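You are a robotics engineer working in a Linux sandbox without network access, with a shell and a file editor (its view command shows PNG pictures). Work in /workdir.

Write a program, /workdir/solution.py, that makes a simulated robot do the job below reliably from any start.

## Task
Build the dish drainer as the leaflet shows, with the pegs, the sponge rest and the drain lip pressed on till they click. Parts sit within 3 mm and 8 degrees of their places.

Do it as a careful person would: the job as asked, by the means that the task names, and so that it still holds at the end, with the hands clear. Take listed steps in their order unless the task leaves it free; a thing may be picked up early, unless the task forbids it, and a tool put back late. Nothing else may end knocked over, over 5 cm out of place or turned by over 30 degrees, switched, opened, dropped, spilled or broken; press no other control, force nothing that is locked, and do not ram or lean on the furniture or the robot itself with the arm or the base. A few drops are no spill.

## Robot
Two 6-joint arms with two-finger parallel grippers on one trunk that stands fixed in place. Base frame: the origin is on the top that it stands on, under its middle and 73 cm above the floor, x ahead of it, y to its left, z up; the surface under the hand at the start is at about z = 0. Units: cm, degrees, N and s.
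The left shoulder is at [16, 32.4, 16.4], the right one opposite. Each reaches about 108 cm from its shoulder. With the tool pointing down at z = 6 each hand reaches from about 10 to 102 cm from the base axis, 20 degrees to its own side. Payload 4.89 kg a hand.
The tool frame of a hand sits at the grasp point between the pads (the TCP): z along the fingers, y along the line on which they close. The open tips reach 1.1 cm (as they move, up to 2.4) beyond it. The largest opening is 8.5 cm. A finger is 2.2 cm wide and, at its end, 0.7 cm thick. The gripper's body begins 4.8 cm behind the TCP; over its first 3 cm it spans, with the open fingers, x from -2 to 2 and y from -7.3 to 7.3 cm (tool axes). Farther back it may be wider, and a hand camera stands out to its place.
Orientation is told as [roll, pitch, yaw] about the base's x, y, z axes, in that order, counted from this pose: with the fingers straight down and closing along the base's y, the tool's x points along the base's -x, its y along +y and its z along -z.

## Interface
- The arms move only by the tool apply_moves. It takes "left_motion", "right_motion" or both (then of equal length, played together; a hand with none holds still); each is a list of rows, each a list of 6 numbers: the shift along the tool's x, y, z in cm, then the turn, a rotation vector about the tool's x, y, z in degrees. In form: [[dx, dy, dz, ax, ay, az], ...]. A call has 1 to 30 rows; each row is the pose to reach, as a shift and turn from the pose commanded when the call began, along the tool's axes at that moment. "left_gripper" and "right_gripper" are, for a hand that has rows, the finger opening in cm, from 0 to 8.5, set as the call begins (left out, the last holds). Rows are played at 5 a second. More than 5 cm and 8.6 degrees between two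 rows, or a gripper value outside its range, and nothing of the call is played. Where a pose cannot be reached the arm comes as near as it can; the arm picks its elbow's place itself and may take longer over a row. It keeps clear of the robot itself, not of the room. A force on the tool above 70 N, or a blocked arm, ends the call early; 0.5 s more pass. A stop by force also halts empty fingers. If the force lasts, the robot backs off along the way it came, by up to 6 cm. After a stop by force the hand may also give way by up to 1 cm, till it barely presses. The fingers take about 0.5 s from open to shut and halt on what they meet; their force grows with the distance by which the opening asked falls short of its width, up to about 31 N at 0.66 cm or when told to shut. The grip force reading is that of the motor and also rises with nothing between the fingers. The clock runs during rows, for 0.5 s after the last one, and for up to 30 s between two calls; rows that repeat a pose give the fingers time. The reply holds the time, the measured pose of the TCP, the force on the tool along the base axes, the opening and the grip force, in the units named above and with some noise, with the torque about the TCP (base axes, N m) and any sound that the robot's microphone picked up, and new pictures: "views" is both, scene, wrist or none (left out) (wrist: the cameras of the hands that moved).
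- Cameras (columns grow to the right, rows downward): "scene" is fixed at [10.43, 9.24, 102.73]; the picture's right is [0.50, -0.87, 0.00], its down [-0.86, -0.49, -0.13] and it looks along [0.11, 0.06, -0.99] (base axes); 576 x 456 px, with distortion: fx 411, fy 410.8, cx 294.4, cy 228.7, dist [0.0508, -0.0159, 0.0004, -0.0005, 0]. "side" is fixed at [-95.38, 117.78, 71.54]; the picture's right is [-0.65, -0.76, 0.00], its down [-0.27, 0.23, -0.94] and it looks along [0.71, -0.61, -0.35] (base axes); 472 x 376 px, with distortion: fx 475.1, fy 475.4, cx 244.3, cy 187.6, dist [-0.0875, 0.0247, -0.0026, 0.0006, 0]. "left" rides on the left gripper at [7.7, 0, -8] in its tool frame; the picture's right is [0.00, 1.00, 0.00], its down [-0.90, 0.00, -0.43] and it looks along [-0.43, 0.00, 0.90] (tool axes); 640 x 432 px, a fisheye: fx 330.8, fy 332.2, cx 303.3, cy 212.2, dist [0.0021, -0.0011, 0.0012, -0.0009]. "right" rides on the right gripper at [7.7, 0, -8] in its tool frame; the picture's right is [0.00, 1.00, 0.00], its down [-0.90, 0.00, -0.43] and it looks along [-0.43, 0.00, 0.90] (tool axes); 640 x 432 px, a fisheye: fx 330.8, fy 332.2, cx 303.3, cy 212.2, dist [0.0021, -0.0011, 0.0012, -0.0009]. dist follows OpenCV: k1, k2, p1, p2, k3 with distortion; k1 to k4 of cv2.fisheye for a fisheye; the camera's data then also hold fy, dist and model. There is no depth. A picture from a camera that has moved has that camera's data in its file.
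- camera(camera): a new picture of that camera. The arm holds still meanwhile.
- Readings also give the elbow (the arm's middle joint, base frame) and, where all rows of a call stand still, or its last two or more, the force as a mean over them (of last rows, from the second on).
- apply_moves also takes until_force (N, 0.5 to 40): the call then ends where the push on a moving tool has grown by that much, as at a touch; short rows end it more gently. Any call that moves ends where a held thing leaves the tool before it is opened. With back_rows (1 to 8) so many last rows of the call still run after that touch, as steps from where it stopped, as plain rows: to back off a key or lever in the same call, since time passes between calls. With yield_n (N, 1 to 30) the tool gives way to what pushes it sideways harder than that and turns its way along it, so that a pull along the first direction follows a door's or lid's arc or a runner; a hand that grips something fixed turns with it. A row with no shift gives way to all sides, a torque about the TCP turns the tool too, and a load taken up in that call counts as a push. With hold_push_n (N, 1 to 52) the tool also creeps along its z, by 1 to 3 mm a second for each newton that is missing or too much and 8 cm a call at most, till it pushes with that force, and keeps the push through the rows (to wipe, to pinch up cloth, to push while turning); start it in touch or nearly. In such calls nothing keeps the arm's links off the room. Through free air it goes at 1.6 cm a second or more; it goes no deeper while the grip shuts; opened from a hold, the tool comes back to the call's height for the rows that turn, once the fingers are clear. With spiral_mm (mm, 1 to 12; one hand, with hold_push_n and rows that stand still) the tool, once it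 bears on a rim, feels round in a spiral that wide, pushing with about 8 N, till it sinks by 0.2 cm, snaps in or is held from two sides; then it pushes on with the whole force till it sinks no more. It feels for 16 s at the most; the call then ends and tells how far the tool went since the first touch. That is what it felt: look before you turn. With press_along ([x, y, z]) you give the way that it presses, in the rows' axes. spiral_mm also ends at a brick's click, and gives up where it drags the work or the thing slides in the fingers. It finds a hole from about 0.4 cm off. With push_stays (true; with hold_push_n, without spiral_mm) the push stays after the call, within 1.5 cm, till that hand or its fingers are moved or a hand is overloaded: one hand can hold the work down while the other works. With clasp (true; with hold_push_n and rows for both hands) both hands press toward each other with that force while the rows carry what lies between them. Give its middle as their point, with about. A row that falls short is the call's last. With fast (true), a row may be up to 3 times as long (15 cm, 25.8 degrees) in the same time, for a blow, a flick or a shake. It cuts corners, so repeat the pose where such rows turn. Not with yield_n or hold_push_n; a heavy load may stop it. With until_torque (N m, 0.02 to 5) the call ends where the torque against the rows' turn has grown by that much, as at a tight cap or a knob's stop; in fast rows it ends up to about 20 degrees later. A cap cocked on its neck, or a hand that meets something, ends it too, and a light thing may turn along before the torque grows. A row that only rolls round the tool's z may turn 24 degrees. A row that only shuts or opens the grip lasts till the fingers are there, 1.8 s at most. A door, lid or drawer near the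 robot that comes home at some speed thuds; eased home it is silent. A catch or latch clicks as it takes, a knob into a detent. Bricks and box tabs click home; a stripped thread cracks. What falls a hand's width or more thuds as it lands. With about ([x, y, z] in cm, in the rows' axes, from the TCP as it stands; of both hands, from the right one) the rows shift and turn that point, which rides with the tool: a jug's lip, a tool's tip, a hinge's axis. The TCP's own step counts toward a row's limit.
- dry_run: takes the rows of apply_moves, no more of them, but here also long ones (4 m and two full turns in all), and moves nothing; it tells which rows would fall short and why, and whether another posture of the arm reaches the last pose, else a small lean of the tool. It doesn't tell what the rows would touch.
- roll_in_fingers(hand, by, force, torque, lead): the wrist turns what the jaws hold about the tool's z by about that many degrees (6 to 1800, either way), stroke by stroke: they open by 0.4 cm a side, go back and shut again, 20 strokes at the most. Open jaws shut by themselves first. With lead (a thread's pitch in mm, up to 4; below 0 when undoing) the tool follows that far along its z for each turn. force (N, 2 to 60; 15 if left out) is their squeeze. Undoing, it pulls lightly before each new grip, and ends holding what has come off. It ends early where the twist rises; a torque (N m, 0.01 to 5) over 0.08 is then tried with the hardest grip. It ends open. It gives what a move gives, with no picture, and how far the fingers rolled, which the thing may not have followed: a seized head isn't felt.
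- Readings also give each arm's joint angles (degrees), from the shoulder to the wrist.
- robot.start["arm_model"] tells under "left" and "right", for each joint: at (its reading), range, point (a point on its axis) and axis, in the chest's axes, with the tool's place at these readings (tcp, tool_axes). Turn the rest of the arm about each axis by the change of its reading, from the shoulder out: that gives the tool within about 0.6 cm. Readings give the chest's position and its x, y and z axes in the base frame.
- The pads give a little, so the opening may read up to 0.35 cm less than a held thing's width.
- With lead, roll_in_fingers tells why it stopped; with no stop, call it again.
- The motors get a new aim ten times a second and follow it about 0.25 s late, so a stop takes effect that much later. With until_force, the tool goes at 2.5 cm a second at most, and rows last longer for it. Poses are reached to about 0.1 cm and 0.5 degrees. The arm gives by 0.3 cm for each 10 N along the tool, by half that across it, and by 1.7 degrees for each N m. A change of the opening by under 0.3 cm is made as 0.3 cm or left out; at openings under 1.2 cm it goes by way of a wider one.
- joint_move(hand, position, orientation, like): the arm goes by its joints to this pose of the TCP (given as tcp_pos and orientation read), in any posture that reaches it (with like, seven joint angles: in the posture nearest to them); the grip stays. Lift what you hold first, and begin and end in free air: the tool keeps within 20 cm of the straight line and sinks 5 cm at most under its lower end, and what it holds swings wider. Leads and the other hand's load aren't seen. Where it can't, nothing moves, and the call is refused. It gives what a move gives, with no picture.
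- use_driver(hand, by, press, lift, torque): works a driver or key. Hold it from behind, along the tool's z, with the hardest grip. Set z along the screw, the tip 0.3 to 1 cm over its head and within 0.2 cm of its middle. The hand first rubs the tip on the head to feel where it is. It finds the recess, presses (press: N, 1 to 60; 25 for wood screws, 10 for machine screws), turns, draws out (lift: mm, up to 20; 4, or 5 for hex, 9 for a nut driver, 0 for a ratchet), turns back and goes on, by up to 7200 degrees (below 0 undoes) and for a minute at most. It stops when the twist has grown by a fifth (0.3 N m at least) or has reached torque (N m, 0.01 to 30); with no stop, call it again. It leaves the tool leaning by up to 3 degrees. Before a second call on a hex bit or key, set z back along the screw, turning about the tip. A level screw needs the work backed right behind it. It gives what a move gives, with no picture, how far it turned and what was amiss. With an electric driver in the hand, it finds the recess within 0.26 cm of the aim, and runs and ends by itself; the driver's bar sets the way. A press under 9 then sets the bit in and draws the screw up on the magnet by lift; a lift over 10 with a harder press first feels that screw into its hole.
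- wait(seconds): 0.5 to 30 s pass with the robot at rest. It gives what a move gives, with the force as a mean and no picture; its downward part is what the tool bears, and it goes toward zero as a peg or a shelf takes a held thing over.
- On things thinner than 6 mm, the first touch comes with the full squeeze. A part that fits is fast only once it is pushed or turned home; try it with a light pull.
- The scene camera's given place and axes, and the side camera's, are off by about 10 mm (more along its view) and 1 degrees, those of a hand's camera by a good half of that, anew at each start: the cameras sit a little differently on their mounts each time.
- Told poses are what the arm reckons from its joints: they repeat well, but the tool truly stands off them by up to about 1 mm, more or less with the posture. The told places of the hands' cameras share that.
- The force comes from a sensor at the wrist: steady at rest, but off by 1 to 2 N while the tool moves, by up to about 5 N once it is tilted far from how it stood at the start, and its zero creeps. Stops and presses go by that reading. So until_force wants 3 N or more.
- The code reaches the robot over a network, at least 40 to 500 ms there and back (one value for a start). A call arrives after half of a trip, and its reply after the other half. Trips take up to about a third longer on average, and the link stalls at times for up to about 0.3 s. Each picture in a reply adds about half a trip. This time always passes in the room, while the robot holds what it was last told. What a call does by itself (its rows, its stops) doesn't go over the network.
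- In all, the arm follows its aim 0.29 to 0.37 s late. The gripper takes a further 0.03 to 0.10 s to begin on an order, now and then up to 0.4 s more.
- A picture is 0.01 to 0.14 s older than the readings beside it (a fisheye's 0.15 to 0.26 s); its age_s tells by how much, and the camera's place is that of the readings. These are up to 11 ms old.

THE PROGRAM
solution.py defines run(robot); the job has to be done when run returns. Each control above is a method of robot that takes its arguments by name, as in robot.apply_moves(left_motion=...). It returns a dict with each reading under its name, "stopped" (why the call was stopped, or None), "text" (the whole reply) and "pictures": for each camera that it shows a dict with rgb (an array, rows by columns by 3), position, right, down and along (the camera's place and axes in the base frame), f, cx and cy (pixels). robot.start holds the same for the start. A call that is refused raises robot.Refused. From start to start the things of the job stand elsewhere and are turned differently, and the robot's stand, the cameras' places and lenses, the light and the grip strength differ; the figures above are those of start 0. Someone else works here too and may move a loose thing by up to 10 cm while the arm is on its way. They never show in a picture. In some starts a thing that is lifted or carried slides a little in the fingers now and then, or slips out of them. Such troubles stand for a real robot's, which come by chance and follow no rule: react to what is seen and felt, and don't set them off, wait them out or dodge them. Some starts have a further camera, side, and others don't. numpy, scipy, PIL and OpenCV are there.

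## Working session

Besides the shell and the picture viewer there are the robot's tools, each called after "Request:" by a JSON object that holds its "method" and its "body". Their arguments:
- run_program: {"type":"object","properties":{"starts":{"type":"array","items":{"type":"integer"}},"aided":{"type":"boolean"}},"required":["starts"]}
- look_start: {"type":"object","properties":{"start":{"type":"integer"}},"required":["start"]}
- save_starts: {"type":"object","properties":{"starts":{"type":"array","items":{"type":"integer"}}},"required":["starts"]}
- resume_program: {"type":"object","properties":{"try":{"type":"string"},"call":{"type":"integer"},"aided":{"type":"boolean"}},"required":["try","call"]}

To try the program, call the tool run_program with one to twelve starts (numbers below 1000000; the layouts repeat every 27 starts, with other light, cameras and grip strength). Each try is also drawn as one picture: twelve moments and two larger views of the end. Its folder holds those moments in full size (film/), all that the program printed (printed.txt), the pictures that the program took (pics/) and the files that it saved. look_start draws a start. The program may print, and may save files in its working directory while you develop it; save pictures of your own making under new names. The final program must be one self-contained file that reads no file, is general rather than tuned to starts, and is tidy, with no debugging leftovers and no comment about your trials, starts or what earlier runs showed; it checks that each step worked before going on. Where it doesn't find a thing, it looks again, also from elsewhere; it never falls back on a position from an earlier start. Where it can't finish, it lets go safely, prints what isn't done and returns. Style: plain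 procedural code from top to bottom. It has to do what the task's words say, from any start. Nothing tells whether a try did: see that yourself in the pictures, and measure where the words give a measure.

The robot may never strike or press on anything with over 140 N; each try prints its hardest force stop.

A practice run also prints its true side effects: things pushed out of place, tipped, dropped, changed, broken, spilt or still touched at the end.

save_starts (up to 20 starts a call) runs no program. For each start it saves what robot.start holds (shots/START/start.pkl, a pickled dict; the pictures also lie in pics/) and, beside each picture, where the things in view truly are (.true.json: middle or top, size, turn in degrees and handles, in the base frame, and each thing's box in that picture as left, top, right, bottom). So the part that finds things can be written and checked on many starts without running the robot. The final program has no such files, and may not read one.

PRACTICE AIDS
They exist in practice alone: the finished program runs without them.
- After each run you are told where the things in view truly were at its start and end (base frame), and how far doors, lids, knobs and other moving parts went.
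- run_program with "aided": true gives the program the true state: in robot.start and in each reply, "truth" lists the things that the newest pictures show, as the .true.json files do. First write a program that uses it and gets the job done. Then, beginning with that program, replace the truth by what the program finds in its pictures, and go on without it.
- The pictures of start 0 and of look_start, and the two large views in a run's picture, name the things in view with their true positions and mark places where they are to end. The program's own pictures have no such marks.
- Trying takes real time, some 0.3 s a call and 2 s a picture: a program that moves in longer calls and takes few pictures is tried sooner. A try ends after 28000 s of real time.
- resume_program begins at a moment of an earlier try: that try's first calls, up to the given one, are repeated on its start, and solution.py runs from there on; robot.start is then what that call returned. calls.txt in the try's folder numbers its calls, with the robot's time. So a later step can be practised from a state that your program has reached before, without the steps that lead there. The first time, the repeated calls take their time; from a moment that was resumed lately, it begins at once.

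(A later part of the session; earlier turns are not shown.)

```bash
cd /workdir; cat src/f_find.py src/g_job.py src/f_fallen.py.new
```

```text
# ---------------------------------------------------------------- finding things

# Colour, its height and size; then how far to slide from there, in what steps, how far to turn, in what steps.
SIGNS = {"base": ("pale", 2, 16, 8, 0.5, 360, 3),
         "pack": ("teal", 11.4, 1.8, 6, 0.4, 360, 5), "stand": ("pale", 7, 4, 2.5, 0.3, 180, 8),
         "holder": ("teal", 5.5, 6, 3, 0.3, 90, 6), "lip": ("orange", 0.8, 5, 1.5, 0.25, 360, 8),
         "rest": ("pale", 2.2, 5.5, 2, 0.25, 180, 6)}
FIXTURES = [box(*FEET[hand][:2], 6.5, 6.5, 0, 22) for hand in HANDS] + [box(-2, 0, 6, 4.5, 0, 12)]
# Two rounds of high places for the right hand to look from (mirrored for the left): x, y, z, yaw, pitch.
LOOKOUTS = ([(37, -15, 50, 0, 28), (36, -5, 48, 0, -25), (37, -42, 50, 0, 28)],
            [(42, -30, 44, -60, 15), (40, 0, 44, 60, 10), (30, -25, 44, 0, -15), (50, -40, 44, 50, 20), (28, -10, 44, 0, 28)])


def ensemble(job, name):
    """The shape of a thing with what stands on it, and its coloured patches."""
    members = [(kind_of(name), np.zeros(3))] + [(kind_of(n), job["things"][n]["pose"][:3, 3]) for n in riders(job, name)]
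    model = joined([(SHAPES[kind], offset) for kind, offset in members])
    carrier, above = {"pack": ("peg", 10.1), "stand": ("divider", 2)}.get(name, (kind_of(name), -1))
    points = SHAPES[carrier]["edges"][:, :3]
    patches = [points[points[:, 2] > above] + offset for kind, offset in members if kind == carrier]
    return (dict(model, edges=SHAPES["base"]["edges"]) if name == "base" else model), patches


def veiled(job, view, name):
    """The view, knowing that the robot and the other things hide some of it."""
    others = [other for other in located(job) if name not in (other, job["things"][other]["on"])]
    return dict(view, hidden=view["hidden"] + [(np.eye(4), FIXTURES)]
                + [(place_of(job, other), SHAPES[kind_of(other)]["solids"] or BULK[other] * (other == "leaflet")) for other in others])


def echoes(name, pose):
    """The pose, and those with which it is easily confused: the pack looks much the same one place along its row."""
    return [pose @ level(x, 0, 0) for x in ((0, -3.6, 3.6) if name == "pack" else (0,))]


def find(job, name, views):
    """The best match for a thing anywhere in the views, as (merit, pose)."""
    colour, height, size, radius, step, symmetry, turn = SIGNS[name]
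    model, patches = ensemble(job, name)

    def judged(view, pose):
        return support([view], model, pose)[0] * agreement(view, colour, [moved(pose, patch) for patch in patches]), pose

    found = []
    for view in views:
        merit, best = best_of(judged(view, pose) for seed in seeds(view, colour, height, size)[:3 if size > 10 else 8]
                              for _, pose in search(view, model, level(*seed[:2], 0), radius, np.arange(0, symmetry, turn), step, keep=2))
        if merit > 0.1:
            found += [judged(view, refine([view], model, pose)) for pose in echoes(name, best)]
    return best_of(found)


def find_leaflet(views):
    """The leaflet stands at the back and faces the robot."""
    found = [match for view in views for y in (-36, -12, 12, 36)
             for match in search(view, SHAPES["leaflet"], level(58, y, 0, -90), 12, np.arange(-30, 31, 2), 0.5, keep=2)]
    return best_of(found)


def recognise(job, names, views, merits):
    """Note where the views show these things more clearly than so far."""
    for name in [name for name in names if merits.get(name, 0) < 0.5]:
        seen = [veiled(job, dict(view, camera=view["tool"] @ job["mounts"][view["hand"]]), name) for view in views]
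        merit, pose = find_leaflet(seen) if name == "leaflet" else find(job, name, seen)
        if merit > merits.get(name, 0.3):
            merits[name], job["things"][name]["pose"] = merit, pose


def first_looks(job):
    """Views of the table that need no swing of the shoulders, as these could brush things near the arms' feet."""
    views = []
    for hand in HANDS:
        heading = heading_of(job, hand)
        for pitch in (0, 28, -25):
            room, way = route(hand, tool_pose(job, hand), stance(hand, heading, 35, 50, pitch), 8.5, [], tool_pose(job, other_hand(hand)))
            if room > 0 and not play(job, hand, way, 8.5):
                views.append(look(job, hand))
    return views


def survey(job, names, views):
    """Look over the table till these things are found, beginning with the given views; returns those that were not."""
    merits = {}
    for spots, hand in [((), None)] + [(spots, hand) for spots in LOOKOUTS for hand in HANDS[::-1]]:
        for x, y, z, yaw, pitch in spots:
            views += look_from(job, hand, [level(x, INWARD[hand] * y, z, INWARD[hand] * yaw) @ frame(turn=Y * pitch) @ DOWN])
        recognise(job, names, views, merits)
        if len(merits) == len(names) and min(merits.values()) > (0.35 if hand == "left" else 0.4):
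            break
        views = []
    return [name for name in names if name not in merits]


def find_again(job, name, hand):
    """Look for a thing that is no longer where it was, first nearby."""
    if survey(job, [name], look_around(job, hand, place_of(job, name)[:3, 3] + 3 * Z, 36, [0])):
        raise Trouble(f"the {name} is nowhere to be seen")


def calibrate_camera(job, hand):
    """Look at the base from several sides to learn how the hand's camera really sits; tells whether that worked."""
    base, model, views = place_of(job, "base"), SHAPES["base"], []
    middle = moved(base, (-2, 0, 2))
    for roll, pitch, distance, aside in ((-90, 10, 28, 9), (-25, 25, 35, -9), (-25, 15, 28, 11), (40, 0, 27, -9), (110, 10, 29, 0)):
        ends = [aimed(job, hand, middle, distance + more, roll + turn, pitch + lean) @ frame(Y * aside)
                for more in (0, 5, 12) for lean in (0, -15, 15, -30) for turn in (0, 20, -20)]
        for view in look_from(job, hand, ends):
            view = veiled(job, view, "base")
            fits = [refine([view], model, pose, np.full(6, 1.5), (5, 4, 2.5, 2)) for height in np.arange(-2, 2.1, 0.8)
                    for _, pose in search(view, model, raised(base, height), 3.5, np.arange(-3, 4), 0.25, keep=1)]
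            fit, view["base"] = best_of((support([view], model, pose)[0], pose) for pose in fits)
            views += [view] * int(fit > 0.55)
    if len(views) < 3:
        return False
    mount, base = calibrate(views, job["mounts"][hand], base)
    if min(support([view], model, base)[0] for view in views) < 0.45:
        return False
    job["mounts"][hand], job["things"]["base"]["pose"] = mount, base
    return True


def locate(job, name, view, reach=1.5):
    """Fit a thing near where it was last seen; tells whether it is there. The farther off, the clearer it has to be."""
    view, (model, _), guess = veiled(job, view, name), ensemble(job, name), place_of(job, name)
    found = search(view, model, guess, reach, np.arange(-8, 9, 2), 0.15, keep=3)
    for start in [guess] + echoes(name, best_of(found + [(0, guess)])[1])[1:]:
        pose = refine([view], model, start, reaches=(6, 4, 2.5, 2))
        found.append((support([view], model, pose)[0], pose))
    merit, pose = best_of((fit - min(0.33 + 0.15 * distance_between(guess, pose), 0.48), pose) for fit, pose in found)
    if merit > 0:
        job["things"][name]["pose"] = pose
    return merit > 0


def ribbing(view, pose):
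    """How clearly ribs show in the middle of the holder's inner walls at +y and -y."""
    x, z = np.meshgrid(np.arange(-2, 2.01, 0.05), np.arange(6.4, 7.6, 0.05))
    eye, total = moved(inverse(pose), view["camera"][:3, 3]), 0
    for side in (1, -1):
        wall = moved(pose, np.dstack([x, np.full_like(x, side * 2.38), z]))
        if side * eye[1] < 1.5 and unhidden(view, wall).all():
            profile = np.log(sample(view["image"], project(view, wall)).mean((0, 2)) + 10)[None]
            ripple = np.abs(cv2.GaussianBlur(profile, (0, 0), 1) - cv2.GaussianBlur(profile, (0, 0), 4))[0]
            total += ripple[np.abs(x[0]) < 0.75].mean() - ripple[(np.abs(x[0]) > 0.9) & (np.abs(x[0]) < 1.8)].mean()
    return total


# ---------------------------------------------------------------- planning a step

# Each grip: the closing direction about the part's z, the point between the pads, the part's width there.
GRIPS = {"lip": [(0, (0, 1.5, 1.3), 5.4)],
         "rest": [(0, (0, 0, 1.9), 5.6), (90, (0, 0, 1.9), 7.4)],
         "holder": [(0, (0, 0, 7.2), 5.6), (90, (0, 0, 7.2), 5.6)],
         "divider": [(0, (0, 0, 9.3), 0.4)],
         "hoop": [(0, (0, 0, 8.6), 0.6)],
         "peg": [(turn, (0, 0, 10.8), 1.6) for turn in (90, 60, 120)]}
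# Grips that only serve to shift a part to a better spot.
SHIFTING_GRIPS = {"lip": [(90, (x, 0, 1.3), 5.7) for x in (2.3, -2.3)] + [(0, (x, -1, 1.5), 0.3) for x in (2.55, -2.55)],
                  "rest": [(0, (x, 0, 2.6), 0.25) for x in (2.67, -2.67)] + [(90, (0, y, 2.6), 0.25) for y in (3.57, -3.57)],
                  "holder": []}
# Each seat: how far the part goes in from first touch, the force that presses it home, the turns that leave it alike.
FITS = {"lip": (0.85, 28, (0,)), "rest": (0.85, 28, (0, 180)), "holder": (0.87, 10, (0, 180)),
        "divider": (8.2, 10, (0, 180)), "hoop": (1.45, 10, (0, 180)), "peg": (1.4, 14, range(0, 360, 30))}
SEATS = {"lip": [(-8.7, -9.13, 2)], "rest": [(12.3, -4.5, 2)], "holder": [(12.2, 4.8, 2)], "divider": [(12.2, 4.8, 2.3)],
         "hoop": [(u, 1.5, 0.55) for u, _ in HOOP_HOLES[::2]], "peg": [(u, v, 0.6) for u, v in PEG_HOLES]}
HOVER = 6


def grips(choices, most_lean):
    """The ways to hold a part: the tool's pose in the part's frame, its lean, and the openings."""
    result = []
    for lean in sorted(range(-most_lean, most_lean + 1, 10), key=abs):
        low = 0.4 + 0.9 * np.cos(np.radians(lean)) + 1.1 * abs(np.sin(np.radians(lean)))
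        for turn, (x, y, z), width in choices:
            for flip in (90, -90):
                pose = level(x, y, z + max(0, low - 1.3) * (z < 3), turn + flip) @ frame(turn=Y * lean) @ DOWN
                result.append({"pose": pose @ frame(Z * (0.9 - fingertip(width))), "lean": abs(lean),
                               "width": width, "open": min(width + 1.5, 8.5)})
    return result


def plans(job, name, source, targets, choices):
    """Ways to take a part from the source pose to one of the target poses, the better ones first."""
    parkings = {hand: parking_poses(job, hand) for hand in HANDS}
    swings = {hand: free_headings(job, hand, 0.1) for hand in HANDS}
    for least, most in ((0, 10), (11, 20), (21, 90)):
        for rank in range(max(map(len, parkings.values()))):
            found = [plan for hand in job["hands"] for parked in parkings[other_hand(hand)][rank:rank + 1]
                     for grip in choices if least <= grip["lean"] <= most
                     for plan in placings(job, name, [source] + targets, dict(grip, hand=hand, parked=parked), swings[hand])]
            for plan in sorted(found, key=lambda plan: plan["cost"])[:4]:
                start, end = raised(source @ plan["pose"], HOVER), raised(plan["target"] @ plan["pose"], HOVER + 4)
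                room, plan["way"] = route(plan["hand"], start, end, plan["width"], obstacles(job, [name]), plan["parked"])
                if room > 0:
                    yield plan


def placings(job, name, places, grip, swing):
    """A plan with its cost for each later place to which this grip can take the part from the first."""
    hand, tools = grip["hand"], np.array(places) @ grip["pose"]
    arm = arm_model(hand, tools)
    usable = (arm["slack"] > 0) & (arm["heading"] > swing[0]) & (arm["heading"] < swing[1])
    if not (usable[0] and usable[1:].any()):
        return []
    stack = [raised(tool, height) for tool in tools for height in (0, 2, 4, HOVER, HOVER + 4)]
    rooms = clearance(hand, stack, grip["open"], obstacles(job, [name]), grip["parked"]).reshape(len(tools), -1).min(1)
    rooms, rolls = np.minimum(rooms[0], rooms * usable), arm["roll"]
    reach = np.linalg.norm(tools[:, :3, 3] - FEET[hand], axis=1)
    costs = (grip["lean"] / 10 + grip["width"] / 2 + np.maximum(np.maximum(reach[0], reach) - 60, 0) / 15
             + (abs(rolls[0]) + np.abs(rolls) + np.abs(rolls - rolls[0])) / 350 + 0.3 / (np.abs(rooms) + 0.1))
    return [dict(grip, target=places[k], cost=costs[k]) for k in range(1, len(places)) if rooms[k] >= 0.05]


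def choose(job, name, candidates):
    """The first plan that the robot's own dry run passes, with the idle arm put out of its way; or None."""
    for plan in islice(candidates, 12):
        hand, grip = plan["hand"], place_of(job, name) @ plan["pose"]
        if step_aside(job, other_hand(hand), plan["parked"]):
            way = way_to(job, hand, raised(grip, HOVER), plan["parked"], plan["open"])
            if way and in_reach(job, hand, [way, [grip], plan["way"], [plan["target"] @ plan["pose"]]]):
                return plan
    return None


def seat_poses(job, name, seat):
    return [place_of(job, "base") @ level(*seat, turn) for turn in FITS[kind_of(name)][2]]


def shifting_plans(job, name, spot):
    """Ways to set a part down on a free place from which it can be taken to its seat with an upright hand."""
    source, seats = place_of(job, name), seat_poses(job, name, spot)
    places = np.array([(x, y, 0) for x in range(18, 56, 4) for y in range(-50, 50, 4)], float)
    free = box_gaps(places[:, None] + Z, np.zeros(1), obstacles(job, [name]))
    far = np.min([np.linalg.norm(places - foot, axis=1) for foot in FEET.values()], axis=0)
    usable = (free > 6) & (far > 28)
    costs = np.linalg.norm(places - source[:3, 3], axis=1) - 4 * np.minimum(free, 10)
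    for place in places[usable][np.argsort(costs[usable])][:8]:
        targets = [level(*place, yaw_of(source) + turn) for turn in range(0, 360, 45)]
        targets = [target for target in targets if next(plans(job, name, target, seats, grips(GRIPS[name], 10)), None)]
        if targets:
            yield from islice(plans(job, name, source, targets, grips(GRIPS[name] + SHIFTING_GRIPS[name], 40)), 4)


# ---------------------------------------------------------------- finding a part that has fallen

CELL = 0.5
COLOURS = {"peg": "teal", "holder": "teal", "lip": "orange", "rest": "pale", "divider": "pale", "hoop": "pale"}


def evidence(job, views, grid, colour):
    """For each point of the grid: how well a line through it follows the pictures' edges (a form on its direction), and its colour."""
    forms, tinted, seeing = 0, 0, 0
    for view in views:
        pixels, seen = project(view, grid), unhidden(view, grid)
        rates = np.stack([project(view, grid + 0.05 * axis) - pixels for axis in (X, Y, Z)], -1)
        rates /= np.linalg.norm(rates, axis=(-1, -2), keepdims=True)
        cosine, sine = np.moveaxis(sample(edge_field(view, blur_for(view, grid.mean((0, 1)), 0.35)), pixels), -1, 0) * seen
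        field = np.moveaxis([[-cosine, -sine], [-sine, cosine]], (0, 1), (-2, -1))
        forms = forms + 2 * rates.swapaxes(-1, -2) @ field @ rates
        tinted = tinted + seen * sample(cv2.blur(coloured(view, colour).astype(np.float32), (5, 5)), pixels)
        seeing = seeing + seen
    known = np.concatenate([moved(place_of(job, name), SHAPES[kind_of(name)]["edges"][:, :3]) for name in located(job)])
    new = cKDTree(known).query(grid, distance_upper_bound=0.6)[0] > 1
    return np.c_[forms.reshape(-1, 9) / len(views), (tinted.ravel() / np.maximum(seeing.ravel(), 2)) ** 3].T * new.ravel()


def attitudes(kind):
    """All the ways in which a part can lie, coarsely."""
    return [frame(turn=Z * yaw) @ frame(turn=Y * tip) @ frame(turn=Z * spin) for tip in range(0, 181, 15) for yaw in range(0, 360, 12)
            for spin in np.arange(0, 360 / len(FITS[kind][2]), 15 / (np.sin(np.radians(tip)) + 1e-3))]


def hunt(job, name, views, spot):
    """The best match for a part that lies anyhow near that spot, as (merit, pose)."""
    kind, views = kind_of(name), [veiled(job, view, name) for view in views]
    model, patch = SHAPES[kind], patch_of(kind)
    side, pad, levels = 84, 13, 10
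    z, y, x = np.mgrid[:levels + 2 * pad, :side, :side] * CELL
    grid = np.stack([x + spot[0] - side * CELL / 2, y + spot[1] - side * CELL / 2, z + 0.25], -1).reshape(-1, side, 3)
    cells, stride = evidence(job, views, grid, COLOURS[kind]).astype(np.float32), np.array([1, side, side * side])
    inner = (np.abs(grid - spot)[..., :2].max(-1) < (side / 2 - pad) * CELL).ravel()[:levels * side * side]
    edges = model["edges"][RANDOM.permutation(len(model["edges"]))[:36]]
    tints = patch.mean(0) + 0.5 * (patch[RANDOM.permutation(len(patch))[:6]] - patch.mean(0))
    found = []
    for attitude in attitudes(kind):
        pose = frame(-moved(attitude, model["middle"]) * (1, 1, 0) - Z * moved(attitude, model["edges"][:, :3])[:, 2].min()) @ attitude
        starts = (moved(pose, np.r_[edges[:, :3], tints]) / CELL).round().astype(int) @ stride + pad * (1 + side)
        scores = np.zeros(len(inner), np.float32)
        for start, tangent in zip(starts, (edges[:, 3:6] @ pose[:3, :3].T).astype(np.float32)):
            scores += np.outer(tangent, tangent).ravel() @ cells[:9, start:start + len(inner)]
        scores *= 0.3 + (kind != "hoop") * np.mean([cells[9, start:start + len(inner)] for start in starts[len(edges):]], 0)
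        scores = np.roll(scores, pad * (1 + side)) * inner
        found.append((scores.max(), frame(grid.reshape(-1, 3)[scores.argmax()]) @ pose))
    chosen = []
    for _, pose in sorted(found, key=lambda item: -item[0]):
        points = moved(pose, edges[:, :3])
        if len(chosen) < 10 and all(cKDTree(moved(other, model["edges"][:, :3])).query(points)[0].mean() > 0.8 for other in chosen):
            chosen.append(pose)
    fitted = [settle(views, model, pose) for pose in chosen]
    return [(support(views, model, pose)[0], np.mean([agreement(view, COLOURS[kind], [moved(pose, patch)]) for view in views]), pose) for pose in fitted]


def patch_of(kind):
    points = SHAPES[kind]["edges"][:, :3]
    return points[points[:, 2] > (10.1 if kind == "peg" else -1)]
```

```bash
cd /workdir; cat src/h_steps.py; cat tail.py mk.py
```

```text
# ---------------------------------------------------------------- doing a step

# How far a part may have shifted in the fingers, along and about the tool's axes. Hoop and divider show only their edge.
IN_HAND = {"hoop": (0.003, 0.05, 0.003, 0.7, 0.02, 0.3), "divider": (0.003, 0.05, 0.003, 0.7, 0.02, 0.3),
           "peg": (0.05, 0.05, 0.3, 0.7, 1, 0.1)}
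IN_HAND.update(dict.fromkeys(("lip", "rest", "holder"), (0.1, 0.05, 0.2, 1, 3, 0.5)))
# The same for a part in its seat, along and about its own axes.
IN_SEAT = dict.fromkeys(("lip", "rest", "holder", "peg"), (0.1, 0.1, 0.3, 2, 2, 1))
IN_SEAT.update(dict.fromkeys(("hoop", "divider"), (0.05, 0.02, 0.02, 0.1, 2, 0.3)))
# Where a finger can press on the parts that click home.
PRESS_POINTS = {"lip": (0, 1.73, 0.85), "rest": (0, 0, 1.2), "peg": (0, 0, 11.8)}
PROBES = (0, 0, 0.3, -0.3, 0.6, -0.6, 0.9, -0.9)


def pick(job, name, plan):
    """Take the part and lift it clear."""
    hand, carrier = plan["hand"], carrier_of(job, name)
    travel(job, hand, raised(place_of(job, name) @ plan["pose"], HOVER), plan["open"])
    if not locate(job, carrier, look(job, hand)):
        raise Trouble(f"the {carrier} is not where it was")
    grip = place_of(job, name) @ plan["pose"]
    follow(job, hand, straight(tool_pose(job, hand), raised(grip, HOVER - 1)))
    lowered(job, hand, grip, 6)
    if distance_between(tool_pose(job, hand), grip) > 0.4 or not locate(job, carrier, look(job, hand), 0.3):
        raise Trouble(f"the {name} is not between the fingers")
    set_fingers(job, hand, 0)
    if abs(gap_of(job, hand) - plan["width"]) > 0.25:
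        set_fingers(job, hand, plan["open"])
        raise Trouble(f"the grip on the {name} failed")
    offset = as_row(inverse(tool_pose(job, hand)) @ place_of(job, name) @ plan["pose"]) * (1, 0, 1, 0, 1, 0)
    job["held"] = dict(plan, name=name, origin=job["things"][name], pose=frame(offset[:3], offset[3:]) @ inverse(plan["pose"]))
    job["things"][name] = {"on": None, "pose": None}
    glide(job, hand, raised(tool_pose(job, hand), 1.5 + (BULK[carrier][0][1, 2] if carrier != name else 0)))


def carry(job, place):
    travel(job, job["held"]["hand"], place @ inverse(job["held"]["pose"]))


def release(job, on, pose):
    held, job["held"] = job["held"], None
    job["things"][held["name"]] = {"on": on, "pose": pose}
    set_fingers(job, held["hand"], held["open"])


def measure_held(job, view):
    """Correct the part's pose in the fingers by the picture."""
    held, tool, kind = job["held"], view["tool"], kind_of(job["held"]["name"])
    bare = dict(view, hidden=view["hidden"][:1])
    held["pose"] = inverse(tool) @ refine([bare], SHAPES[kind], tool @ held["pose"], IN_HAND[kind], (6, 4, 2.5, 2), tool)


def align(job, on, seat, height):
    """Look at the held part and the thing that takes it, and bring the part level over its seat."""
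    hand = job["held"]["hand"]
    view = look(job, hand)
    measure_held(job, view)
    if not locate(job, on, view):
        raise Trouble(f"the {on} is not where it was")
    glide(job, hand, raised(place_of(job, on) @ seat, height) @ inverse(job["held"]["pose"]), 1.0)


def insert(job, on, seat, depth, force):
    """Carry the held part to its seat on that thing, feel it in and press it home."""
    held, hand = job["held"], job["held"]["hand"]

    def to_go():
        return (place_of(job, on) @ seat)[:3, 3] - (tool_pose(job, hand) @ held["pose"])[:3, 3]

    def entered():
        return "snap" in job["heard"] or -to_go()[2] < max(depth - 2, 0.5 * depth)

    carry(job, raised(place_of(job, on) @ seat, depth + 1.5))
    job["heard"] = ""
    for probe in PROBES:
        align(job, on, seat, depth + 1)
        aim = frame(to_go() + probe * unit(np.cross(tool_pose(job, hand)[:3, 1], Z))) @ tool_pose(job, hand)
        follow(job, hand, [raised(aim, depth + 0.9)] * 2)
        lowered(job, hand, raised(aim, -0.5))
        if not entered() and kind_of(held["name"]) == "hoop":
            press(job, hand, force, 4)
        if not entered():
            press(job, hand, force, 3, spiral_mm=3)
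        if entered():
            break
        rise(job, hand, depth + 1.5 + to_go()[2])
    else:
        raise Trouble(f"the {held['name']} does not go in")
    if not locate(job, on, look(job, hand), 0.3):
        rise(job, hand, depth + 1.5)
        raise Trouble(f"the {on} has moved")
    press(job, hand, force)
    release(job, on, seat)


def set_down(job, place):
    """Put the held part on the table."""
    hand = job["held"]["hand"]
    carry(job, raised(place, 1.5))
    lowered(job, hand, raised(place, -0.5) @ inverse(job["held"]["pose"]))
    release(job, None, place)
    rise(job, hand, HOVER)


def sitting(job, name, view):
    """How well the picture shows the part in its seat, and its pose there, counted from the seat."""
    view, seat, kind = veiled(job, view, name), place_of(job, name), kind_of(name)
    poses = [refine([view], SHAPES[kind], seat @ frame(turn=Y * lean), IN_SEAT[kind], (8, 5, 3, 2), seat)
             for lean in (np.arange(-4.5, 4.6, 1.5) if kind == "hoop" else [0])]
    return best_of((support([view], SHAPES[kind], pose)[0], inverse(seat) @ pose) for pose in poses)


def straighten(job, name, plan):
    """A hoop has play in its holes and may lean once it is let go; closing the fingers on it sets it upright."""
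    hand = plan["hand"]
    for _ in range(3):
        fit, pose = sitting(job, name, look(job, hand))
        if tilt_of(pose) < 1.7:
            return
        glide(job, hand, place_of(job, name) @ plan["pose"])
        set_fingers(job, hand, 0)
        set_fingers(job, hand, plan["open"])


def push_home(job, name, plan):
    """Press on a part that has not clicked with the tips of the shut fingers; tells whether it is down."""
    hand, seat = plan["hand"], place_of(job, name)
    point = moved(seat, PRESS_POINTS[kind_of(name)])
    tool = frame(point - (seat @ plan["pose"])[:3, 3]) @ seat @ plan["pose"] @ frame(-Z * fingertip(0))
    set_fingers(job, hand, 0)
    glide(job, hand, raised(tool, 2.5))
    lowered(job, hand, raised(tool, -0.5))
    press(job, hand, 28)
    down = "snap" in job["heard"] or tool_pose(job, hand)[2, 3] < tool[2, 3] + 0.15 + 0.02 * plan["lean"]
    rise(job, hand, HOVER)
    return down


def shift(job, name, spot):
    """Set the part down on a place from which it can be taken to its seat."""
    plan = choose(job, name, shifting_plans(job, name, spot))
    if plan:
        pick(job, name, plan)
        set_down(job, plan["target"])


def nearer_hand(job, point):
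    return min(job["hands"], key=lambda hand: np.linalg.norm(point - FEET[hand]))


def inspect_holder(job):
    """Look into the holder to learn which of its walls bear the ribs."""
    pose = place_of(job, "holder")
    hand = nearer_hand(job, pose[:3, 3])
    out = pose[:3, 3] - FEET[hand]
    facing = (yaw_of(pose) - np.degrees(np.arctan2(out[1], out[0]))) % 90 - 90
    scores = []
    for view in look_around(job, hand, pose[:3, 3] + Z * 7, 17, (facing, facing + 90)):
        if locate(job, "holder", view):
            scores.append([ribbing(view, place_of(job, "holder") @ level(0, 0, 0, turn)) for turn in (0, 90)])
    if not scores or np.max(scores) < 0.012:
        raise Trouble("the holder's ribs cannot be seen")
    job["things"]["holder"]["pose"] = place_of(job, "holder") @ level(0, 0, 0, 90 * np.sum(scores, 0).argmax())


def seating_plan(job, name, spot):
    choices = grips(GRIPS[kind_of(name)], 20 if name in SHIFTING_GRIPS else 40)
    return choose(job, name, plans(job, name, place_of(job, name), seat_poses(job, name, spot), choices))


def assemble(job, name, spot):
    """Take one part to its seat on the base and see that it sits."""
    kind = kind_of(name)
    if kind == "holder":
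        inspect_holder(job)
    plan = seating_plan(job, name, spot)
    if not plan and kind in SHIFTING_GRIPS:
        shift(job, name, spot)
        plan = seating_plan(job, name, spot)
    if not plan:
        raise Trouble(f"there is no way to take the {name}")
    seat = inverse(place_of(job, "base")) @ plan["target"]
    pick(job, name, plan)
    insert(job, "base", seat, *FITS[kind][:2])
    if kind == "hoop":
        straighten(job, name, plan)
    rise(job, plan["hand"], HOVER)
    if kind in PRESS_POINTS and "snap" not in job["heard"] and not push_home(job, name, plan):
        raise Trouble(f"the {name} does not click home")
    sitting(job, name, look(job, plan["hand"]))


def put_back(job):
    """Return the held part to where it was taken from."""
    held = job["held"]
    on, pose = held["origin"]["on"], held["origin"]["pose"]
    if on:
        insert(job, on, pose, BULK[on][0][1, 2] - pose[2, 3], 8)
        rise(job, held["hand"], HOVER)
    else:
        set_down(job, pose)


def recover(job, name):
    """After a mishap, get back to a state from which the step can be tried anew."""
    hand = min(job["hands"], key=lambda hand: tool_pose(job, hand)[2, 3])
    rise(job, hand, HOVER)
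    if job["held"]:
        find_again(job, "base", hand)
        put_back(job)
    elif job["things"][name]["pose"] is None:
        views = look_around(job, hand, job["lost"]["place"][:3, 3] * (1, 1, 0))
        if name not in SIGNS or survey(job, [name], views):
            job["things"][name] = {"on": "base", "pose": level(0, 0, -20)}
    else:
        find_again(job, carrier_of(job, name), hand)


# ---------------------------------------------------------------- the job

PARTS = ("pack", "holder", "rest", "lip", "stand")


def begin(robot):
    job = {"robot": robot, "last": robot.start, "heard": "", "held": None, "lost": None, "margin": 2.0, "hands": HANDS, "mounts": {},
           "things": {name: {"on": None, "pose": None} for name in ("base", "leaflet") + PARTS}}
    job["things"]["divider"] = {"on": "stand", "pose": level(0, 0, 0.4)}
    for number, x in enumerate(PACK_ROW, 1):
        job["things"][f"hoop {number}"] = {"on": "pack", "pose": level(x, -9, 0.4)}
        job["things"][f"peg {number}"] = {"on": "pack", "pose": level(x, 0, 0.4)}
    for hand in HANDS:
        picture, camera = robot.start["pictures"][hand], np.eye(4)
        camera[:3] = np.array([picture[key] for key in ("right", "down", "along", "position")], float).T
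        job["mounts"][hand] = inverse(tool_pose(job, hand)) @ frame(camera[:3, 3], as_row(camera)[3:])
    return job


def take_stock(job):
    """Find what stands tall and the base, learn how the cameras sit, and then find the parts."""
    views = first_looks(job)
    recognise(job, ("pack", "stand"), views, {})
    if "base" in survey(job, ("base", "leaflet"), list(views)):
        raise Trouble("the base is nowhere to be seen")
    job["hands"] = [hand for hand in HANDS[::-1] if calibrate_camera(job, hand)
                    or not survey(job, ["base"], []) and calibrate_camera(job, hand)]
    missing = survey(job, PARTS, views)
    if missing or not job["hands"]:
        raise Trouble("the kit cannot be made out")
    job["margin"] = 0.5


def build(job):
    for kind in FITS:
        spots = sorted(SEATS[kind], key=lambda spot: -min(np.linalg.norm(moved(place_of(job, "base"), spot) - foot) for foot in FEET.values()))
        for name, spot in zip([name for name in job["things"] if kind_of(name) == kind], spots):
            for attempt in range(3):
                if job["things"][name]["on"] == "base":
                    break
                try:
                    assemble(job, name, spot)
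                except Trouble:
                    recover(job, name)


def run(robot):
    job = begin(robot)
    take_stock(job)
    build(job)
    for hand in HANDS:
        park(job, hand)


# ================================================================ DEVELOPMENT TAIL
import pickle, time, base64, traceback, copy
np.set_printoptions(precision=2, suppress=True, linewidth=190)
DEV = {"log": [], "calls": 0, "states": [], "stack": [], "job": None}
STATE = None
DEV["lines"] = []
def P(*a): DEV["lines"].append(f"[{DEV['calls']:3d} {DEV['job']['last']['time_s'] if DEV['job'] else 0:6.1f}] " + " ".join(map(str, a)))
class Counting:
    def __init__(s, r): s.r = r; s.start = r.start; s.Refused = r.Refused
    def __getattr__(s, n):
        f = getattr(s.r, n)
        def g(**k):
            DEV["calls"] += 1
            r = f(**k)
            if "truth" in r and r["truth"]: DEV["truth"] = r["truth"]
            if n == "dry_run": DEV["dry"] = r["text"]
            if n == "apply_moves":
                h = "left" if "left_motion" in k else "right"
                opts = {a: b for a, b in k.items() if not a.endswith("_motion") and a not in ("views", "press_along")}
                if r["stopped"] or r.get("heard") or "reach" in r["text"] or set(opts) - {h + "_gripper"} or opts.get(h + "_gripper") == 0:
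                    P("   ", h[0], opts, "p", r[h + "_tcp_pos"], "F", r.get(h + "_mean force", r[h + "_wrist_force"]), "gap", r[h + "_finger_gap"], "|", (r["stopped"] or "")[:170], "heard " + str(r["heard"]) if r.get("heard") else "", "OUT-OF-REACH " + r["text"][max(0, r["text"].find("out of reach") - 60):][:260].replace("\n", " ") if "out of reach" in r["text"] else "")
            return r
        return g
def snap(job): return copy.deepcopy({k: v for k, v in job.items() if k not in ("robot", "last")})
def wrap(name, before=None, after=None):
    if name not in globals(): return
    f = globals()[name]
    def g(*a, **k):
        if before: before(*a, **k)
        DEV["stack"].append(name)
        try: r = f(*a, **k)
        except Trouble as e:
            if not hasattr(e, "told"): e.told = 1; P("TROUBLE", DEV.get("part"), "in", name, e)
            raise
        finally: DEV["stack"].pop()
        if after: after(r, *a, **k)
        return r
    globals()[name] = g
def flat(p): return None if p is None else np.r_[p[:3, 3], yaw_of(p), tilt_of(p)]
def after_look(v, job, hand):
    pic = job["last"]["pictures"][hand]
    DEV["log"].append(dict(call=DEV["calls"], tag="/".join(DEV["stack"][-2:]) + " " + DEV.get("part", ""), cam=hand, pic={k: x for k, x in pic.items() if k != "rgb"}, mount=job["mounts"][hand], last={k: x for k, x in job["last"].items() if k not in ("pictures", "text")}, state=snap(job)))
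    v["entry"] = DEV["log"][-1]; v["entry"]["truth"] = job["last"].get("truth")
def before_assemble(job, name, *a):
    DEV["part"] = name; DEV["states"].append((DEV["calls"], name, snap(job))); P("=====", name, "cpu %.0f" % time.process_time())
def before_held(job, view): DEV["held0"] = job["held"]["pose"]
def after_held(r, job, view):
    held, r, name = DEV["held0"], job["held"]["pose"], job["held"]["name"]
    view["entry"].update(held0=held, held=r, name=name)
    P("  held", as_row(r @ inverse(held)), "tip", r[:3, 3] - held[:3, 3], "sup %.2f %d" % support([dict(view, hidden=view["hidden"][:1])], SHAPES[kind_of(name)], view["tool"] @ r))
    if job["last"].get("truth"):
        k = kind_of(name); b = BULK[k][0]; mid = moved(view["tool"] @ held, (b[0] + b[1]) / 2)
        c = [t for t in job["last"]["truth"] if t["name"].endswith(k)]
        if c:
            t = min(c, key=lambda t: np.linalg.norm(t["centre"] - mid)); d = view["tool"][:3, :3].T @ (t["centre"] - mid)
            P("  TRUE-prior (tool axes)", d, "tilt", t["tilt"], "prior tilt %.1f" % tilt_of(view["tool"] @ held), "SLID" if np.abs(d).max() > 0.3 or t["tilt"] > 3 else "")
def after_sitting(r, job, name, view):
    view["entry"].setdefault("located", {})[name] = place_of(job, name) @ r[1]
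    P("  sitting", name, "%.2f" % r[0], as_row(r[1]))
CENTRES = {"lip": (0, 0, 0.8), "rest": (0, 0, 1.4), "holder": (0, 0, 4.3), "divider": (0, 0, 5.1), "hoop": (0, 0, 4.45), "peg": (0, 0, 5.9)}
def verdict(job):
    job["last"] = job["robot"].apply_moves(left_motion=[[0] * 6], views="both"); T = job["last"].get("truth")
    if not T: return
    b = [t for t in T if t["name"] == "drainer base"]
    if not b: return P("END no base in truth")
    B = level(*b[0]["centre"][:2], 0, b[0]["yaw"]); out = []
    for k, spots in SEATS.items():
        for sp in spots:
            m = moved(B, np.add(sp, CENTRES[k])); c = [t for t in T if t["name"].endswith(k)]
            t = min(c, key=lambda t: np.linalg.norm(t["centre"] - m)) if c else None
            out.append(k[:2] + ("?" if t is None else "%.0f" % (10 * np.linalg.norm(t["centre"] - m)) + ("/%d" % t["tilt"] if t["tilt"] > 1 else "")))
    P("END mm", " ".join(out))
def before_locate(job, name, *a): DEV["was"] = job["things"][name]["pose"]
def after_locate(r, job, name, view, *a):
    now = job["things"][name]["pose"]; view["entry"].setdefault("located", {})[name] = now
    P("  locate", name, r, flat(now), "moved", as_row(inverse(DEV["was"]) @ now)[[0, 1, 5]], "sup %.2f %d" % support([veiled(job, view, name)], ensemble(job, name)[0], now))
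wrap("look", after=after_look)
wrap("assemble", before_assemble)
wrap("measure_held", before_held, after_held)
wrap("sitting", after=after_sitting)
wrap("in_reach", after=lambda r, *a: r or P("  NOT IN REACH", DEV["dry"][:200]))
wrap("ribbing", after=lambda r, *a: P("  ribs %.0f" % (1000 * r)))
wrap("locate", before_locate, after_locate)
wrap("find", after=lambda r, job, name, views: P("  find", name, "%.2f" % r[0], flat(r[1])))
wrap("find_leaflet", after=lambda r, views: P("  find leaflet %.2f" % r[0], flat(r[1])))
wrap("calibrate_camera", after=lambda r, job, hand: P("  mount", r, hand, as_row(job["mounts"][hand]), "base", flat(place_of(job, "base"))))
wrap("pick", lambda job, name, plan: P("  pick", name, plan["hand"], "lean", plan["lean"], "w", plan["width"], "cost %.1f" % plan["cost"]))
for n in ("insert", "align", "shift", "travel", "follow", "survey", "inspect_holder", "recover", "straighten", "push_home", "put_back", "first_looks", "look_from"): wrap(n)
exec(open_extra) if (open_extra := globals().get("EXTRA")) else None
_begin = begin
def begin(robot):
    if STATE:
        job = pickle.loads(base64.b64decode(STATE)); job.update(robot=robot, last=robot.start); globals()["take_stock"] = lambda job: None
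    else: job = _begin(robot)
    DEV["job"] = job; return job
_run = run
def run(robot):
    try: _run(Counting(robot)); verdict(DEV["job"])
    except Exception: print(traceback.format_exc()[-700:])
    finally:
        P("END cpu %.0f" % time.process_time())
        open("full.txt", "w").write("\n".join(DEV["lines"])); print("\n".join(l[:150] for l in DEV["lines"] if "TROUBLE" in l or "END" in l or "SLID" in l or "blocked" in l))
        pickle.dump({"log": DEV["log"], "states": DEV["states"]}, open("log.pkl", "wb"))
"""mk.py            -> dev build;  mk.py RUN PART -> dev build resuming at that part;  mk.py final -> clean build"""
import sys,glob,pickle,base64
src=''.join(open(f).read() for f in sorted(glob.glob('/workdir/src/*.py')))
if sys.argv[1:]!=['final']:
    tail=open('/workdir/tail.py').read()
    if len(sys.argv)>2:
        D=pickle.load(open(glob.glob(f'/workdir/runs/{sys.argv[1]}*/log.pkl')[0],'rb'))
        c,n,st=[s for s in D['states'] if s[1]==sys.argv[2]][int(sys.argv[3]) if len(sys.argv)>3 else 0]
        tail=tail.replace('STATE = None',f'STATE = {base64.b64encode(pickle.dumps(st))!r}; DEV["calls"] = {c}'); print('resume at call',c)
    src+=tail
compile(src,'solution.py','exec'); open('/workdir/solution.py','w').write(src)
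```

```bash
cd /workdir; ls runs | tail -30; cat lg.py; for r in runs/019_*; do echo $r; awk '/===== hoop/{f=1} /===== peg/{f=0} f' $r/full.txt | grep -E "=====|spiral|hold_push|pick|held " | cut -c1-170 | awk '{print}' | grep -cE "spiral"; done
```

```text
011_start11
011_start6
011_start9
012_start10
012_start6
012_start9
013_start14
013_start2
013_start4
013_start9
014_start9
015_start9
016_start14
017_start0
017_start14
017_start2
018_start0
019_start1
019_start13
019_start14
019_start15
019_start16
019_start17
019_start18
019_start3
020_start15
021_start19
021_start20
021_start5
021_start6
import sys,re,glob
t=open(glob.glob(f'/workdir/runs/{sys.argv[1]}*/full.txt')[0]).read().split('\n'); a=int(sys.argv[2]) if len(sys.argv)>2 else 0; b=int(sys.argv[3]) if len(sys.argv)>3 else 9999
for l in t:
    m=re.match(r'\[ *(\d+) +[\d.]+\] (.*)',l)
    if m and a<=int(m[1])<=b:
        x=m[2]
        x=re.sub(r'stopped in row \d+ \(\w+ hand\): ','',x); x=x.replace('the force on the tool changed by as much as was asked','TOUCH'); x=re.sub(r'; the commanded pose.*?(heard|$)',r' \1',x)
        x=re.sub(r"array\(|[(),'{}]|_gripper|hold_|_n\b|_force|it sank and bears again. or is ",'',x); x=re.sub(r' +',' ',x).replace('[ ','[').replace(' ]',']').replace(' 0. ',' 0 ').replace(' 0.]',' 0]')
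        print(m[1],x.strip()[:170])
runs/019_start1
0
runs/019_start13
1
runs/019_start14
0
runs/019_start15
0
runs/019_start16
1
runs/019_start17
3
runs/019_start18
0
runs/019_start3
0
```

```bash
cd /workdir; for r in runs/019_start3 runs/019_start17; do echo $r; awk '/===== hoop/{f=1} /===== peg/{f=0} f' $r/full.txt | grep -vE "locate" | cut -c1-200 | head -70; done
```

```text
runs/019_start3
[137  378.2] ===== hoop 1 cpu 124
[139  382.6]   pick hoop 1 left lean 0 w 0.6 cost 0.8
[143  390.1]     l {'until_force': 6} p [19.36, 20.4, 10.5] F [0.64, 0.23, 0.37] gap 2.16 |   
[145  394.2]     l {'left_gripper': 0.0} p [19.36, 20.4, 10.51] F [0.51, 0.18, 0.79] gap 0.55 |   
[148  403.4]   held [ 0.   -0.01  0.   -0.24  0.    0.17] tip [ 0.    0.04 -0.  ] sup 0.74 64
[148  403.4]   TRUE-prior (tool axes) [ 0.02  0.09 -0.06] tilt 1 prior tilt 0.3 
[151  406.3]     l {'until_force': 4} p [32.45, -3.89, 10.66] F [-0.1, -0.4, 1.0] gap 0.55 | stopped in row 4 (left hand): the force on the tool changed by as much as was asked; the commanded pose now
[153  409.2]     l {'hold_push_n': 10} p [32.46, -3.91, 10.64] F [-0.66, -0.09, 8.89] gap 0.55 |   
[155  414.8]   sitting hoop 1 0.74 [ 0.04 -0.   -0.    0.   -0.48 -0.36]
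[157  417.8]   sitting hoop 1 0.62 [ 0.02 -0.   -0.    0.   -0.07 -0.14]
[157  417.8] ===== hoop 2 cpu 127
[158  417.8]   pick hoop 2 left lean 0 w 0.6 cost 0.9
[162  423.9]     l {'until_force': 6} p [17.94, 17.09, 10.58] F [0.25, 0.21, 0.3] gap 2.08 |   
[164  428.0]     l {'left_gripper': 0.0} p [17.95, 17.09, 10.59] F [0.0, 0.48, 0.9] gap 0.6 |   
[167  437.3]   held [ 0.    0.01 -0.    0.26 -0.   -0.05] tip [-0.   -0.03 -0.  ] sup 0.70 68
[167  437.3]   TRUE-prior (tool axes) [ 0.01  0.07 -0.39] tilt 0 prior tilt 0.2 SLID
[170  440.1]     l {'until_force': 4} p [32.75, -7.22, 10.46] F [1.25, 0.36, 2.57] gap 0.55 | stopped in row 5 (left hand): the force on the tool changed by as much as was asked; the commanded pose no
[172  443.1]     l {'hold_push_n': 10} p [32.76, -7.28, 10.47] F [-0.49, 0.09, 8.88] gap 0.55 |   
[174  448.7]   sitting hoop 2 0.69 [ 0.02 -0.    0.    0.   -0.33 -0.18]
[176  451.6]   sitting hoop 2 0.71 [-0.02 -0.   -0.    0.    0.29 -0.18]
[176  451.6] ===== hoop 3 cpu 129
[177  451.6]   pick hoop 3 left lean 0 w 0.6 cost 0.9
[181  457.8]     l {'until_force': 6} p [16.43, 13.76, 10.5] F [0.87, 0.81, 0.87] gap 2.08 |   
[183  461.9]     l {'left_gripper': 0.0} p [16.43, 13.76, 10.51] F [0.66, 0.97, 0.99] gap 0.55 |   
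[186  471.0]   held [-0.   -0.01 -0.   -0.51 -0.    0.17] tip [-0.    0.08 -0.  ] sup 0.70 63
[186  471.0]   TRUE-prior (tool axes) [0.02 0.08 0.03] tilt 1 prior tilt 0.1 
[189  473.8]     l {'until_force': 4} p [33.08, -10.71, 10.7] F [-0.4, -0.4, 1.7] gap 0.55 | stopped in row 4 (left hand): the force on the tool changed by as much as was asked; the commanded pose now
[191  476.8]     l {'hold_push_n': 10} p [33.09, -10.73, 10.69] F [-0.97, 0.13, 8.56] gap 0.55 |   
[193  482.3]   sitting hoop 3 0.67 [ 0.04 -0.    0.    0.01 -0.29 -0.38]
[195  485.4]   sitting hoop 3 0.59 [ 0.01 -0.   -0.    0.   -0.05 -0.24]
[195  485.4] ===== hoop 4 cpu 131
[197  490.4]   pick hoop 4 right lean 0 w 0.6 cost 1.1
[201  498.7]     r {'until_force': 6} p [14.91, 10.63, 10.53] F [0.92, 0.11, -0.57] gap 2.21 |   
[203  502.8]     r {'right_gripper': 0.0} p [14.91, 10.63, 10.54] F [0.97, 0.24, -0.39] gap 0.6 |   
[206  512.1]   held [-0.    0.03 -0.    0.23 -0.    0.07] tip [-0.   -0.01 -0.  ] sup 0.64 62
[206  512.1]   TRUE-prior (tool axes) [-0.04  0.01  0.04] tilt 0 prior tilt 0.3 
[209  514.9]     r {'until_force': 4} p [33.32, -13.91, 10.73] F [0.5, 0.7, -0.3] gap 0.55 | stopped in row 4 (right hand): the force on the tool changed by as much as was asked; the commanded pose no
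[211  517.8]     r {'hold_push_n': 10} p [33.33, -13.88, 10.72] F [-2.56, 0.16, 9.45] gap 0.55 |   
[213  523.3]   sitting hoop 4 0.61 [ 0.04 -0.   -0.   -0.    0.04 -0.22]
[215  526.3]   sitting hoop 4 0.70 [ 0.04 -0.   -0.    0.    0.16 -0.34]
runs/019_start17
[121  346.0] ===== hoop 1 cpu 114
[123  351.2]   NOT IN REACH left hand would fall short: row 13 (row 13: the arm would meet the robot's body; short by 1.8 cm and 0.0 degrees; another posture of the arm reaches the last pose)
[124  351.2]   NOT IN REACH left hand would fall short: row 13 (row 13: the arm would meet the robot's body; short by 1.8 cm and 0.0 degrees; another posture of the arm reaches the last pose)
[125  351.2]   pick hoop 1 left lean 10 w 0.6 cost 2.5
[130  364.5]     l {'until_force': 6} p [24.0, 36.01, 10.53] F [0.68, -0.07, -0.06] gap 2.11 |   
[132  368.8]     l {'left_gripper': 0.0} p [24.0, 36.01, 10.54] F [0.44, -0.03, 0.31] gap 0.59 |   
[135  379.7]   held [ 0.    0.04 -0.    0.3   0.    0.01] tip [ 0.   -0.01 -0.  ] sup 0.73 61
[135  379.7]   TRUE-prior (tool axes) [ 0.02 -0.14 -0.02] tilt 1 prior tilt 0.2 
[138  382.9]     l {'until_force': 4} p [20.57, 6.41, 10.7] F [0.7, -0.4, 0.3] gap 0.59 | stopped in row 4 (left hand): the force on the tool changed by as much as was asked; the commanded pose now li
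[140  386.1]     l {'hold_push_n': 10} p [20.62, 6.38, 10.7] F [0.77, 2.5, 8.91] gap 0.59 |   
[142  392.2]   sitting hoop 1 0.67 [ 0.01  0.   -0.   -0.01  0.15  0.11]
[144  395.6]   sitting hoop 1 0.69 [ 0.01  0.   -0.   -0.01  0.21  0.25]
[144  395.6] ===== hoop 2 cpu 116
[145  395.6]   pick hoop 2 left lean 0 w 0.6 cost 1.9
[149  403.8]     l {'until_force': 6} p [23.85, 32.44, 10.51] F [0.52, -0.21, 0.46] gap 2.07 |   
[151  408.2]     l {'left_gripper': 0.0} p [23.85, 32.43, 10.52] F [0.43, -0.13, 0.88] gap 0.59 |   
[154  419.0]   held [ 0.    0.05  0.    0.05  0.   -0.2 ] tip [ 0.    0.04 -0.  ] sup 0.72 43
[154  419.0]   TRUE-prior (tool axes) [ 0.06 -0.08 -0.05] tilt 0 prior tilt 0.3 
[157  422.1]     l {'until_force': 4} p [17.23, 7.01, 10.66] F [1.4, 0.0, 1.2] gap 0.55 | stopped in row 4 (left hand): the force on the tool changed by as much as was asked; the commanded pose now li
[159  425.3]     l {'hold_push_n': 10} p [17.23, 7.0, 10.65] F [1.27, 2.85, 9.23] gap 0.55 |   
[161  431.3]   sitting hoop 2 0.68 [-0.02  0.    0.   -0.01  0.25 -0.07]
[163  434.6]   sitting hoop 2 0.61 [-0.02  0.   -0.   -0.    0.64  0.11]
[163  434.6] ===== hoop 3 cpu 119
[164  434.6]   pick hoop 3 left lean 10 w 0.6 cost 1.8
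[168  442.4]     l {'until_force': 6} p [24.19, 28.87, 10.51] F [0.59, -0.05, 0.0] gap 2.07 |   
[170  446.8]     l {'left_gripper': 0.0} p [24.2, 28.87, 10.52] F [0.28, 0.01, 0.55] gap 0.59 |   
[173  457.6]   held [ 0.    0.01 -0.   -0.57  0.    0.02] tip [ 0.    0.11 -0.  ] sup 0.51 27
[173  457.6]   TRUE-prior (tool axes) [-0.09  0.07 -0.05] tilt 0 prior tilt 0.2 
[176  460.7]     l {'until_force': 4} p [13.82, 7.14, 12.06] F [0.3, -0.4, 1.0] gap 0.59 | stopped in row 2 (left hand): the force on the tool changed by as much as was asked; the commanded pose now l
[177  462.2]     l {'hold_push_n': 10} p [13.79, 7.15, 12.04] F [0.75, 0.62, 7.97] gap 0.59 |   
[178  463.9]     l {'hold_push_n': 10, 'spiral_mm': 3} p [13.77, 6.93, 11.88] F [0.9, 0.25, 7.33] gap 0.55 |   
[180  483.5]   held [-0.    0.02 -0.    0.86 -0.   -0.01] tip [-0.   -0.13  0.  ] sup 0.43 27
[180  483.5]   TRUE-prior (tool axes) [-0.04 -0.09 -0.21] tilt 2 prior tilt 0.2 
[183  486.6]     l {'until_force': 4} p [13.87, 7.05, 11.89] F [0.8, -0.3, 1.2] gap 0.55 | stopped in row 3 (left hand): the force on the tool changed by as much as was asked; the commanded pose now l
[184  488.2]     l {'hold_push_n': 10} p [13.9, 7.05, 11.89] F [0.94, 1.31, 7.65] gap 0.55 |   
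[185  489.9]     l {'hold_push_n': 10, 'spiral_mm': 3} p [14.13, 7.1, 11.69] F [1.04, 0.38, 7.54] gap 0.55 |   
[187  509.6]   held [ 0.   -0.   -0.    0.64  0.   -0.06] tip [-0.   -0.11 -0.  ] sup 0.28 23
[187  509.6]   TRUE-prior (tool axes) [-0.01 -0.3  -0.42] tilt 4 prior tilt 0.5 SLID
[190  512.7]     l {'until_force': 4} p [13.83, 6.93, 11.69] F [0.8, -0.6, 0.8] gap 0.55 | stopped in row 3 (left hand): the force on the tool changed by as much as was asked; the commanded pose now l
[191  514.4]     l {'hold_push_n': 10} p [13.83, 6.91, 11.68] F [1.18, 2.25, 7.77] gap 0.55 |   
[192  516.1]     l {'hold_push_n': 10, 'spiral_mm': 3} p [13.9, 7.11, 11.34] F [1.39, 0.18, 7.53] gap 0.55 |   
[194  534.2]     l {'hold_push_n': 10} p [13.85, 7.06, 11.33] F [2.87, 0.56, 9.05] gap 0.55 |   
[196  540.3]   sitting hoop 3 0.35 [-0.01  0.    0.   -0.   -5.24 -0.01]
[198  542.2]     l {'left_gripper': 0.0} p [13.86, 7.15, 10.32] F [0.44, 0.22, 0.79] gap 0.55 |   
[200  546.6]   sitting hoop 3 0.33 [-0.02 -0.   -0.    0.   -1.44  0.08]
[202  549.9]   sitting hoop 3 0.02 [ 0.   -0.   -0.    0.   -2.24  0.  ]
[202  549.9] ===== hoop 4 cpu 122
[203  549.9]   pick hoop 4 left lean 0 w 0.6 cost 0.8
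[207  558.3]     l {'until_force': 6} p [24.09, 25.28, 10.56] F [1.04, 0.1, 0.92] gap 2.07 |   
[209  562.7]     l {'left_gripper': 0.0} p [24.09, 25.28, 10.58] F [0.52, 0.01, 1.23] gap 0.59 |   
[212  573.3]   held [ 0.    0.02 -0.    0.23  0.   -0.08] tip [ 0.   -0.02 -0.  ] sup 0.58 40
[212  573.3]   TRUE-prior (tool axes) [ 0.05  0.02 -0.48] tilt 2 prior tilt 0.2 SLID
[215  576.4]     l {'until_force': 4} p [10.55, 7.92, 10.27] F [0.95, -0.99, 0.97] gap 0.55 | stopped in row 5 (left hand): the force on the tool changed by as much as was asked; the commanded pose no
[217  579.9]     l {'hold_push_n': 10} p [10.64, 7.89, 10.26] F [1.24, 1.51, 8.59] gap 0.55 |   
[219  585.8]   sitting hoop 4 0.54 [-0.   -0.    0.    0.    0.17 -0.1 ]
[221  589.1]   sitting hoop 4 0.73 [-0.   -0.    0.    0.    0.15 -0.01]
```

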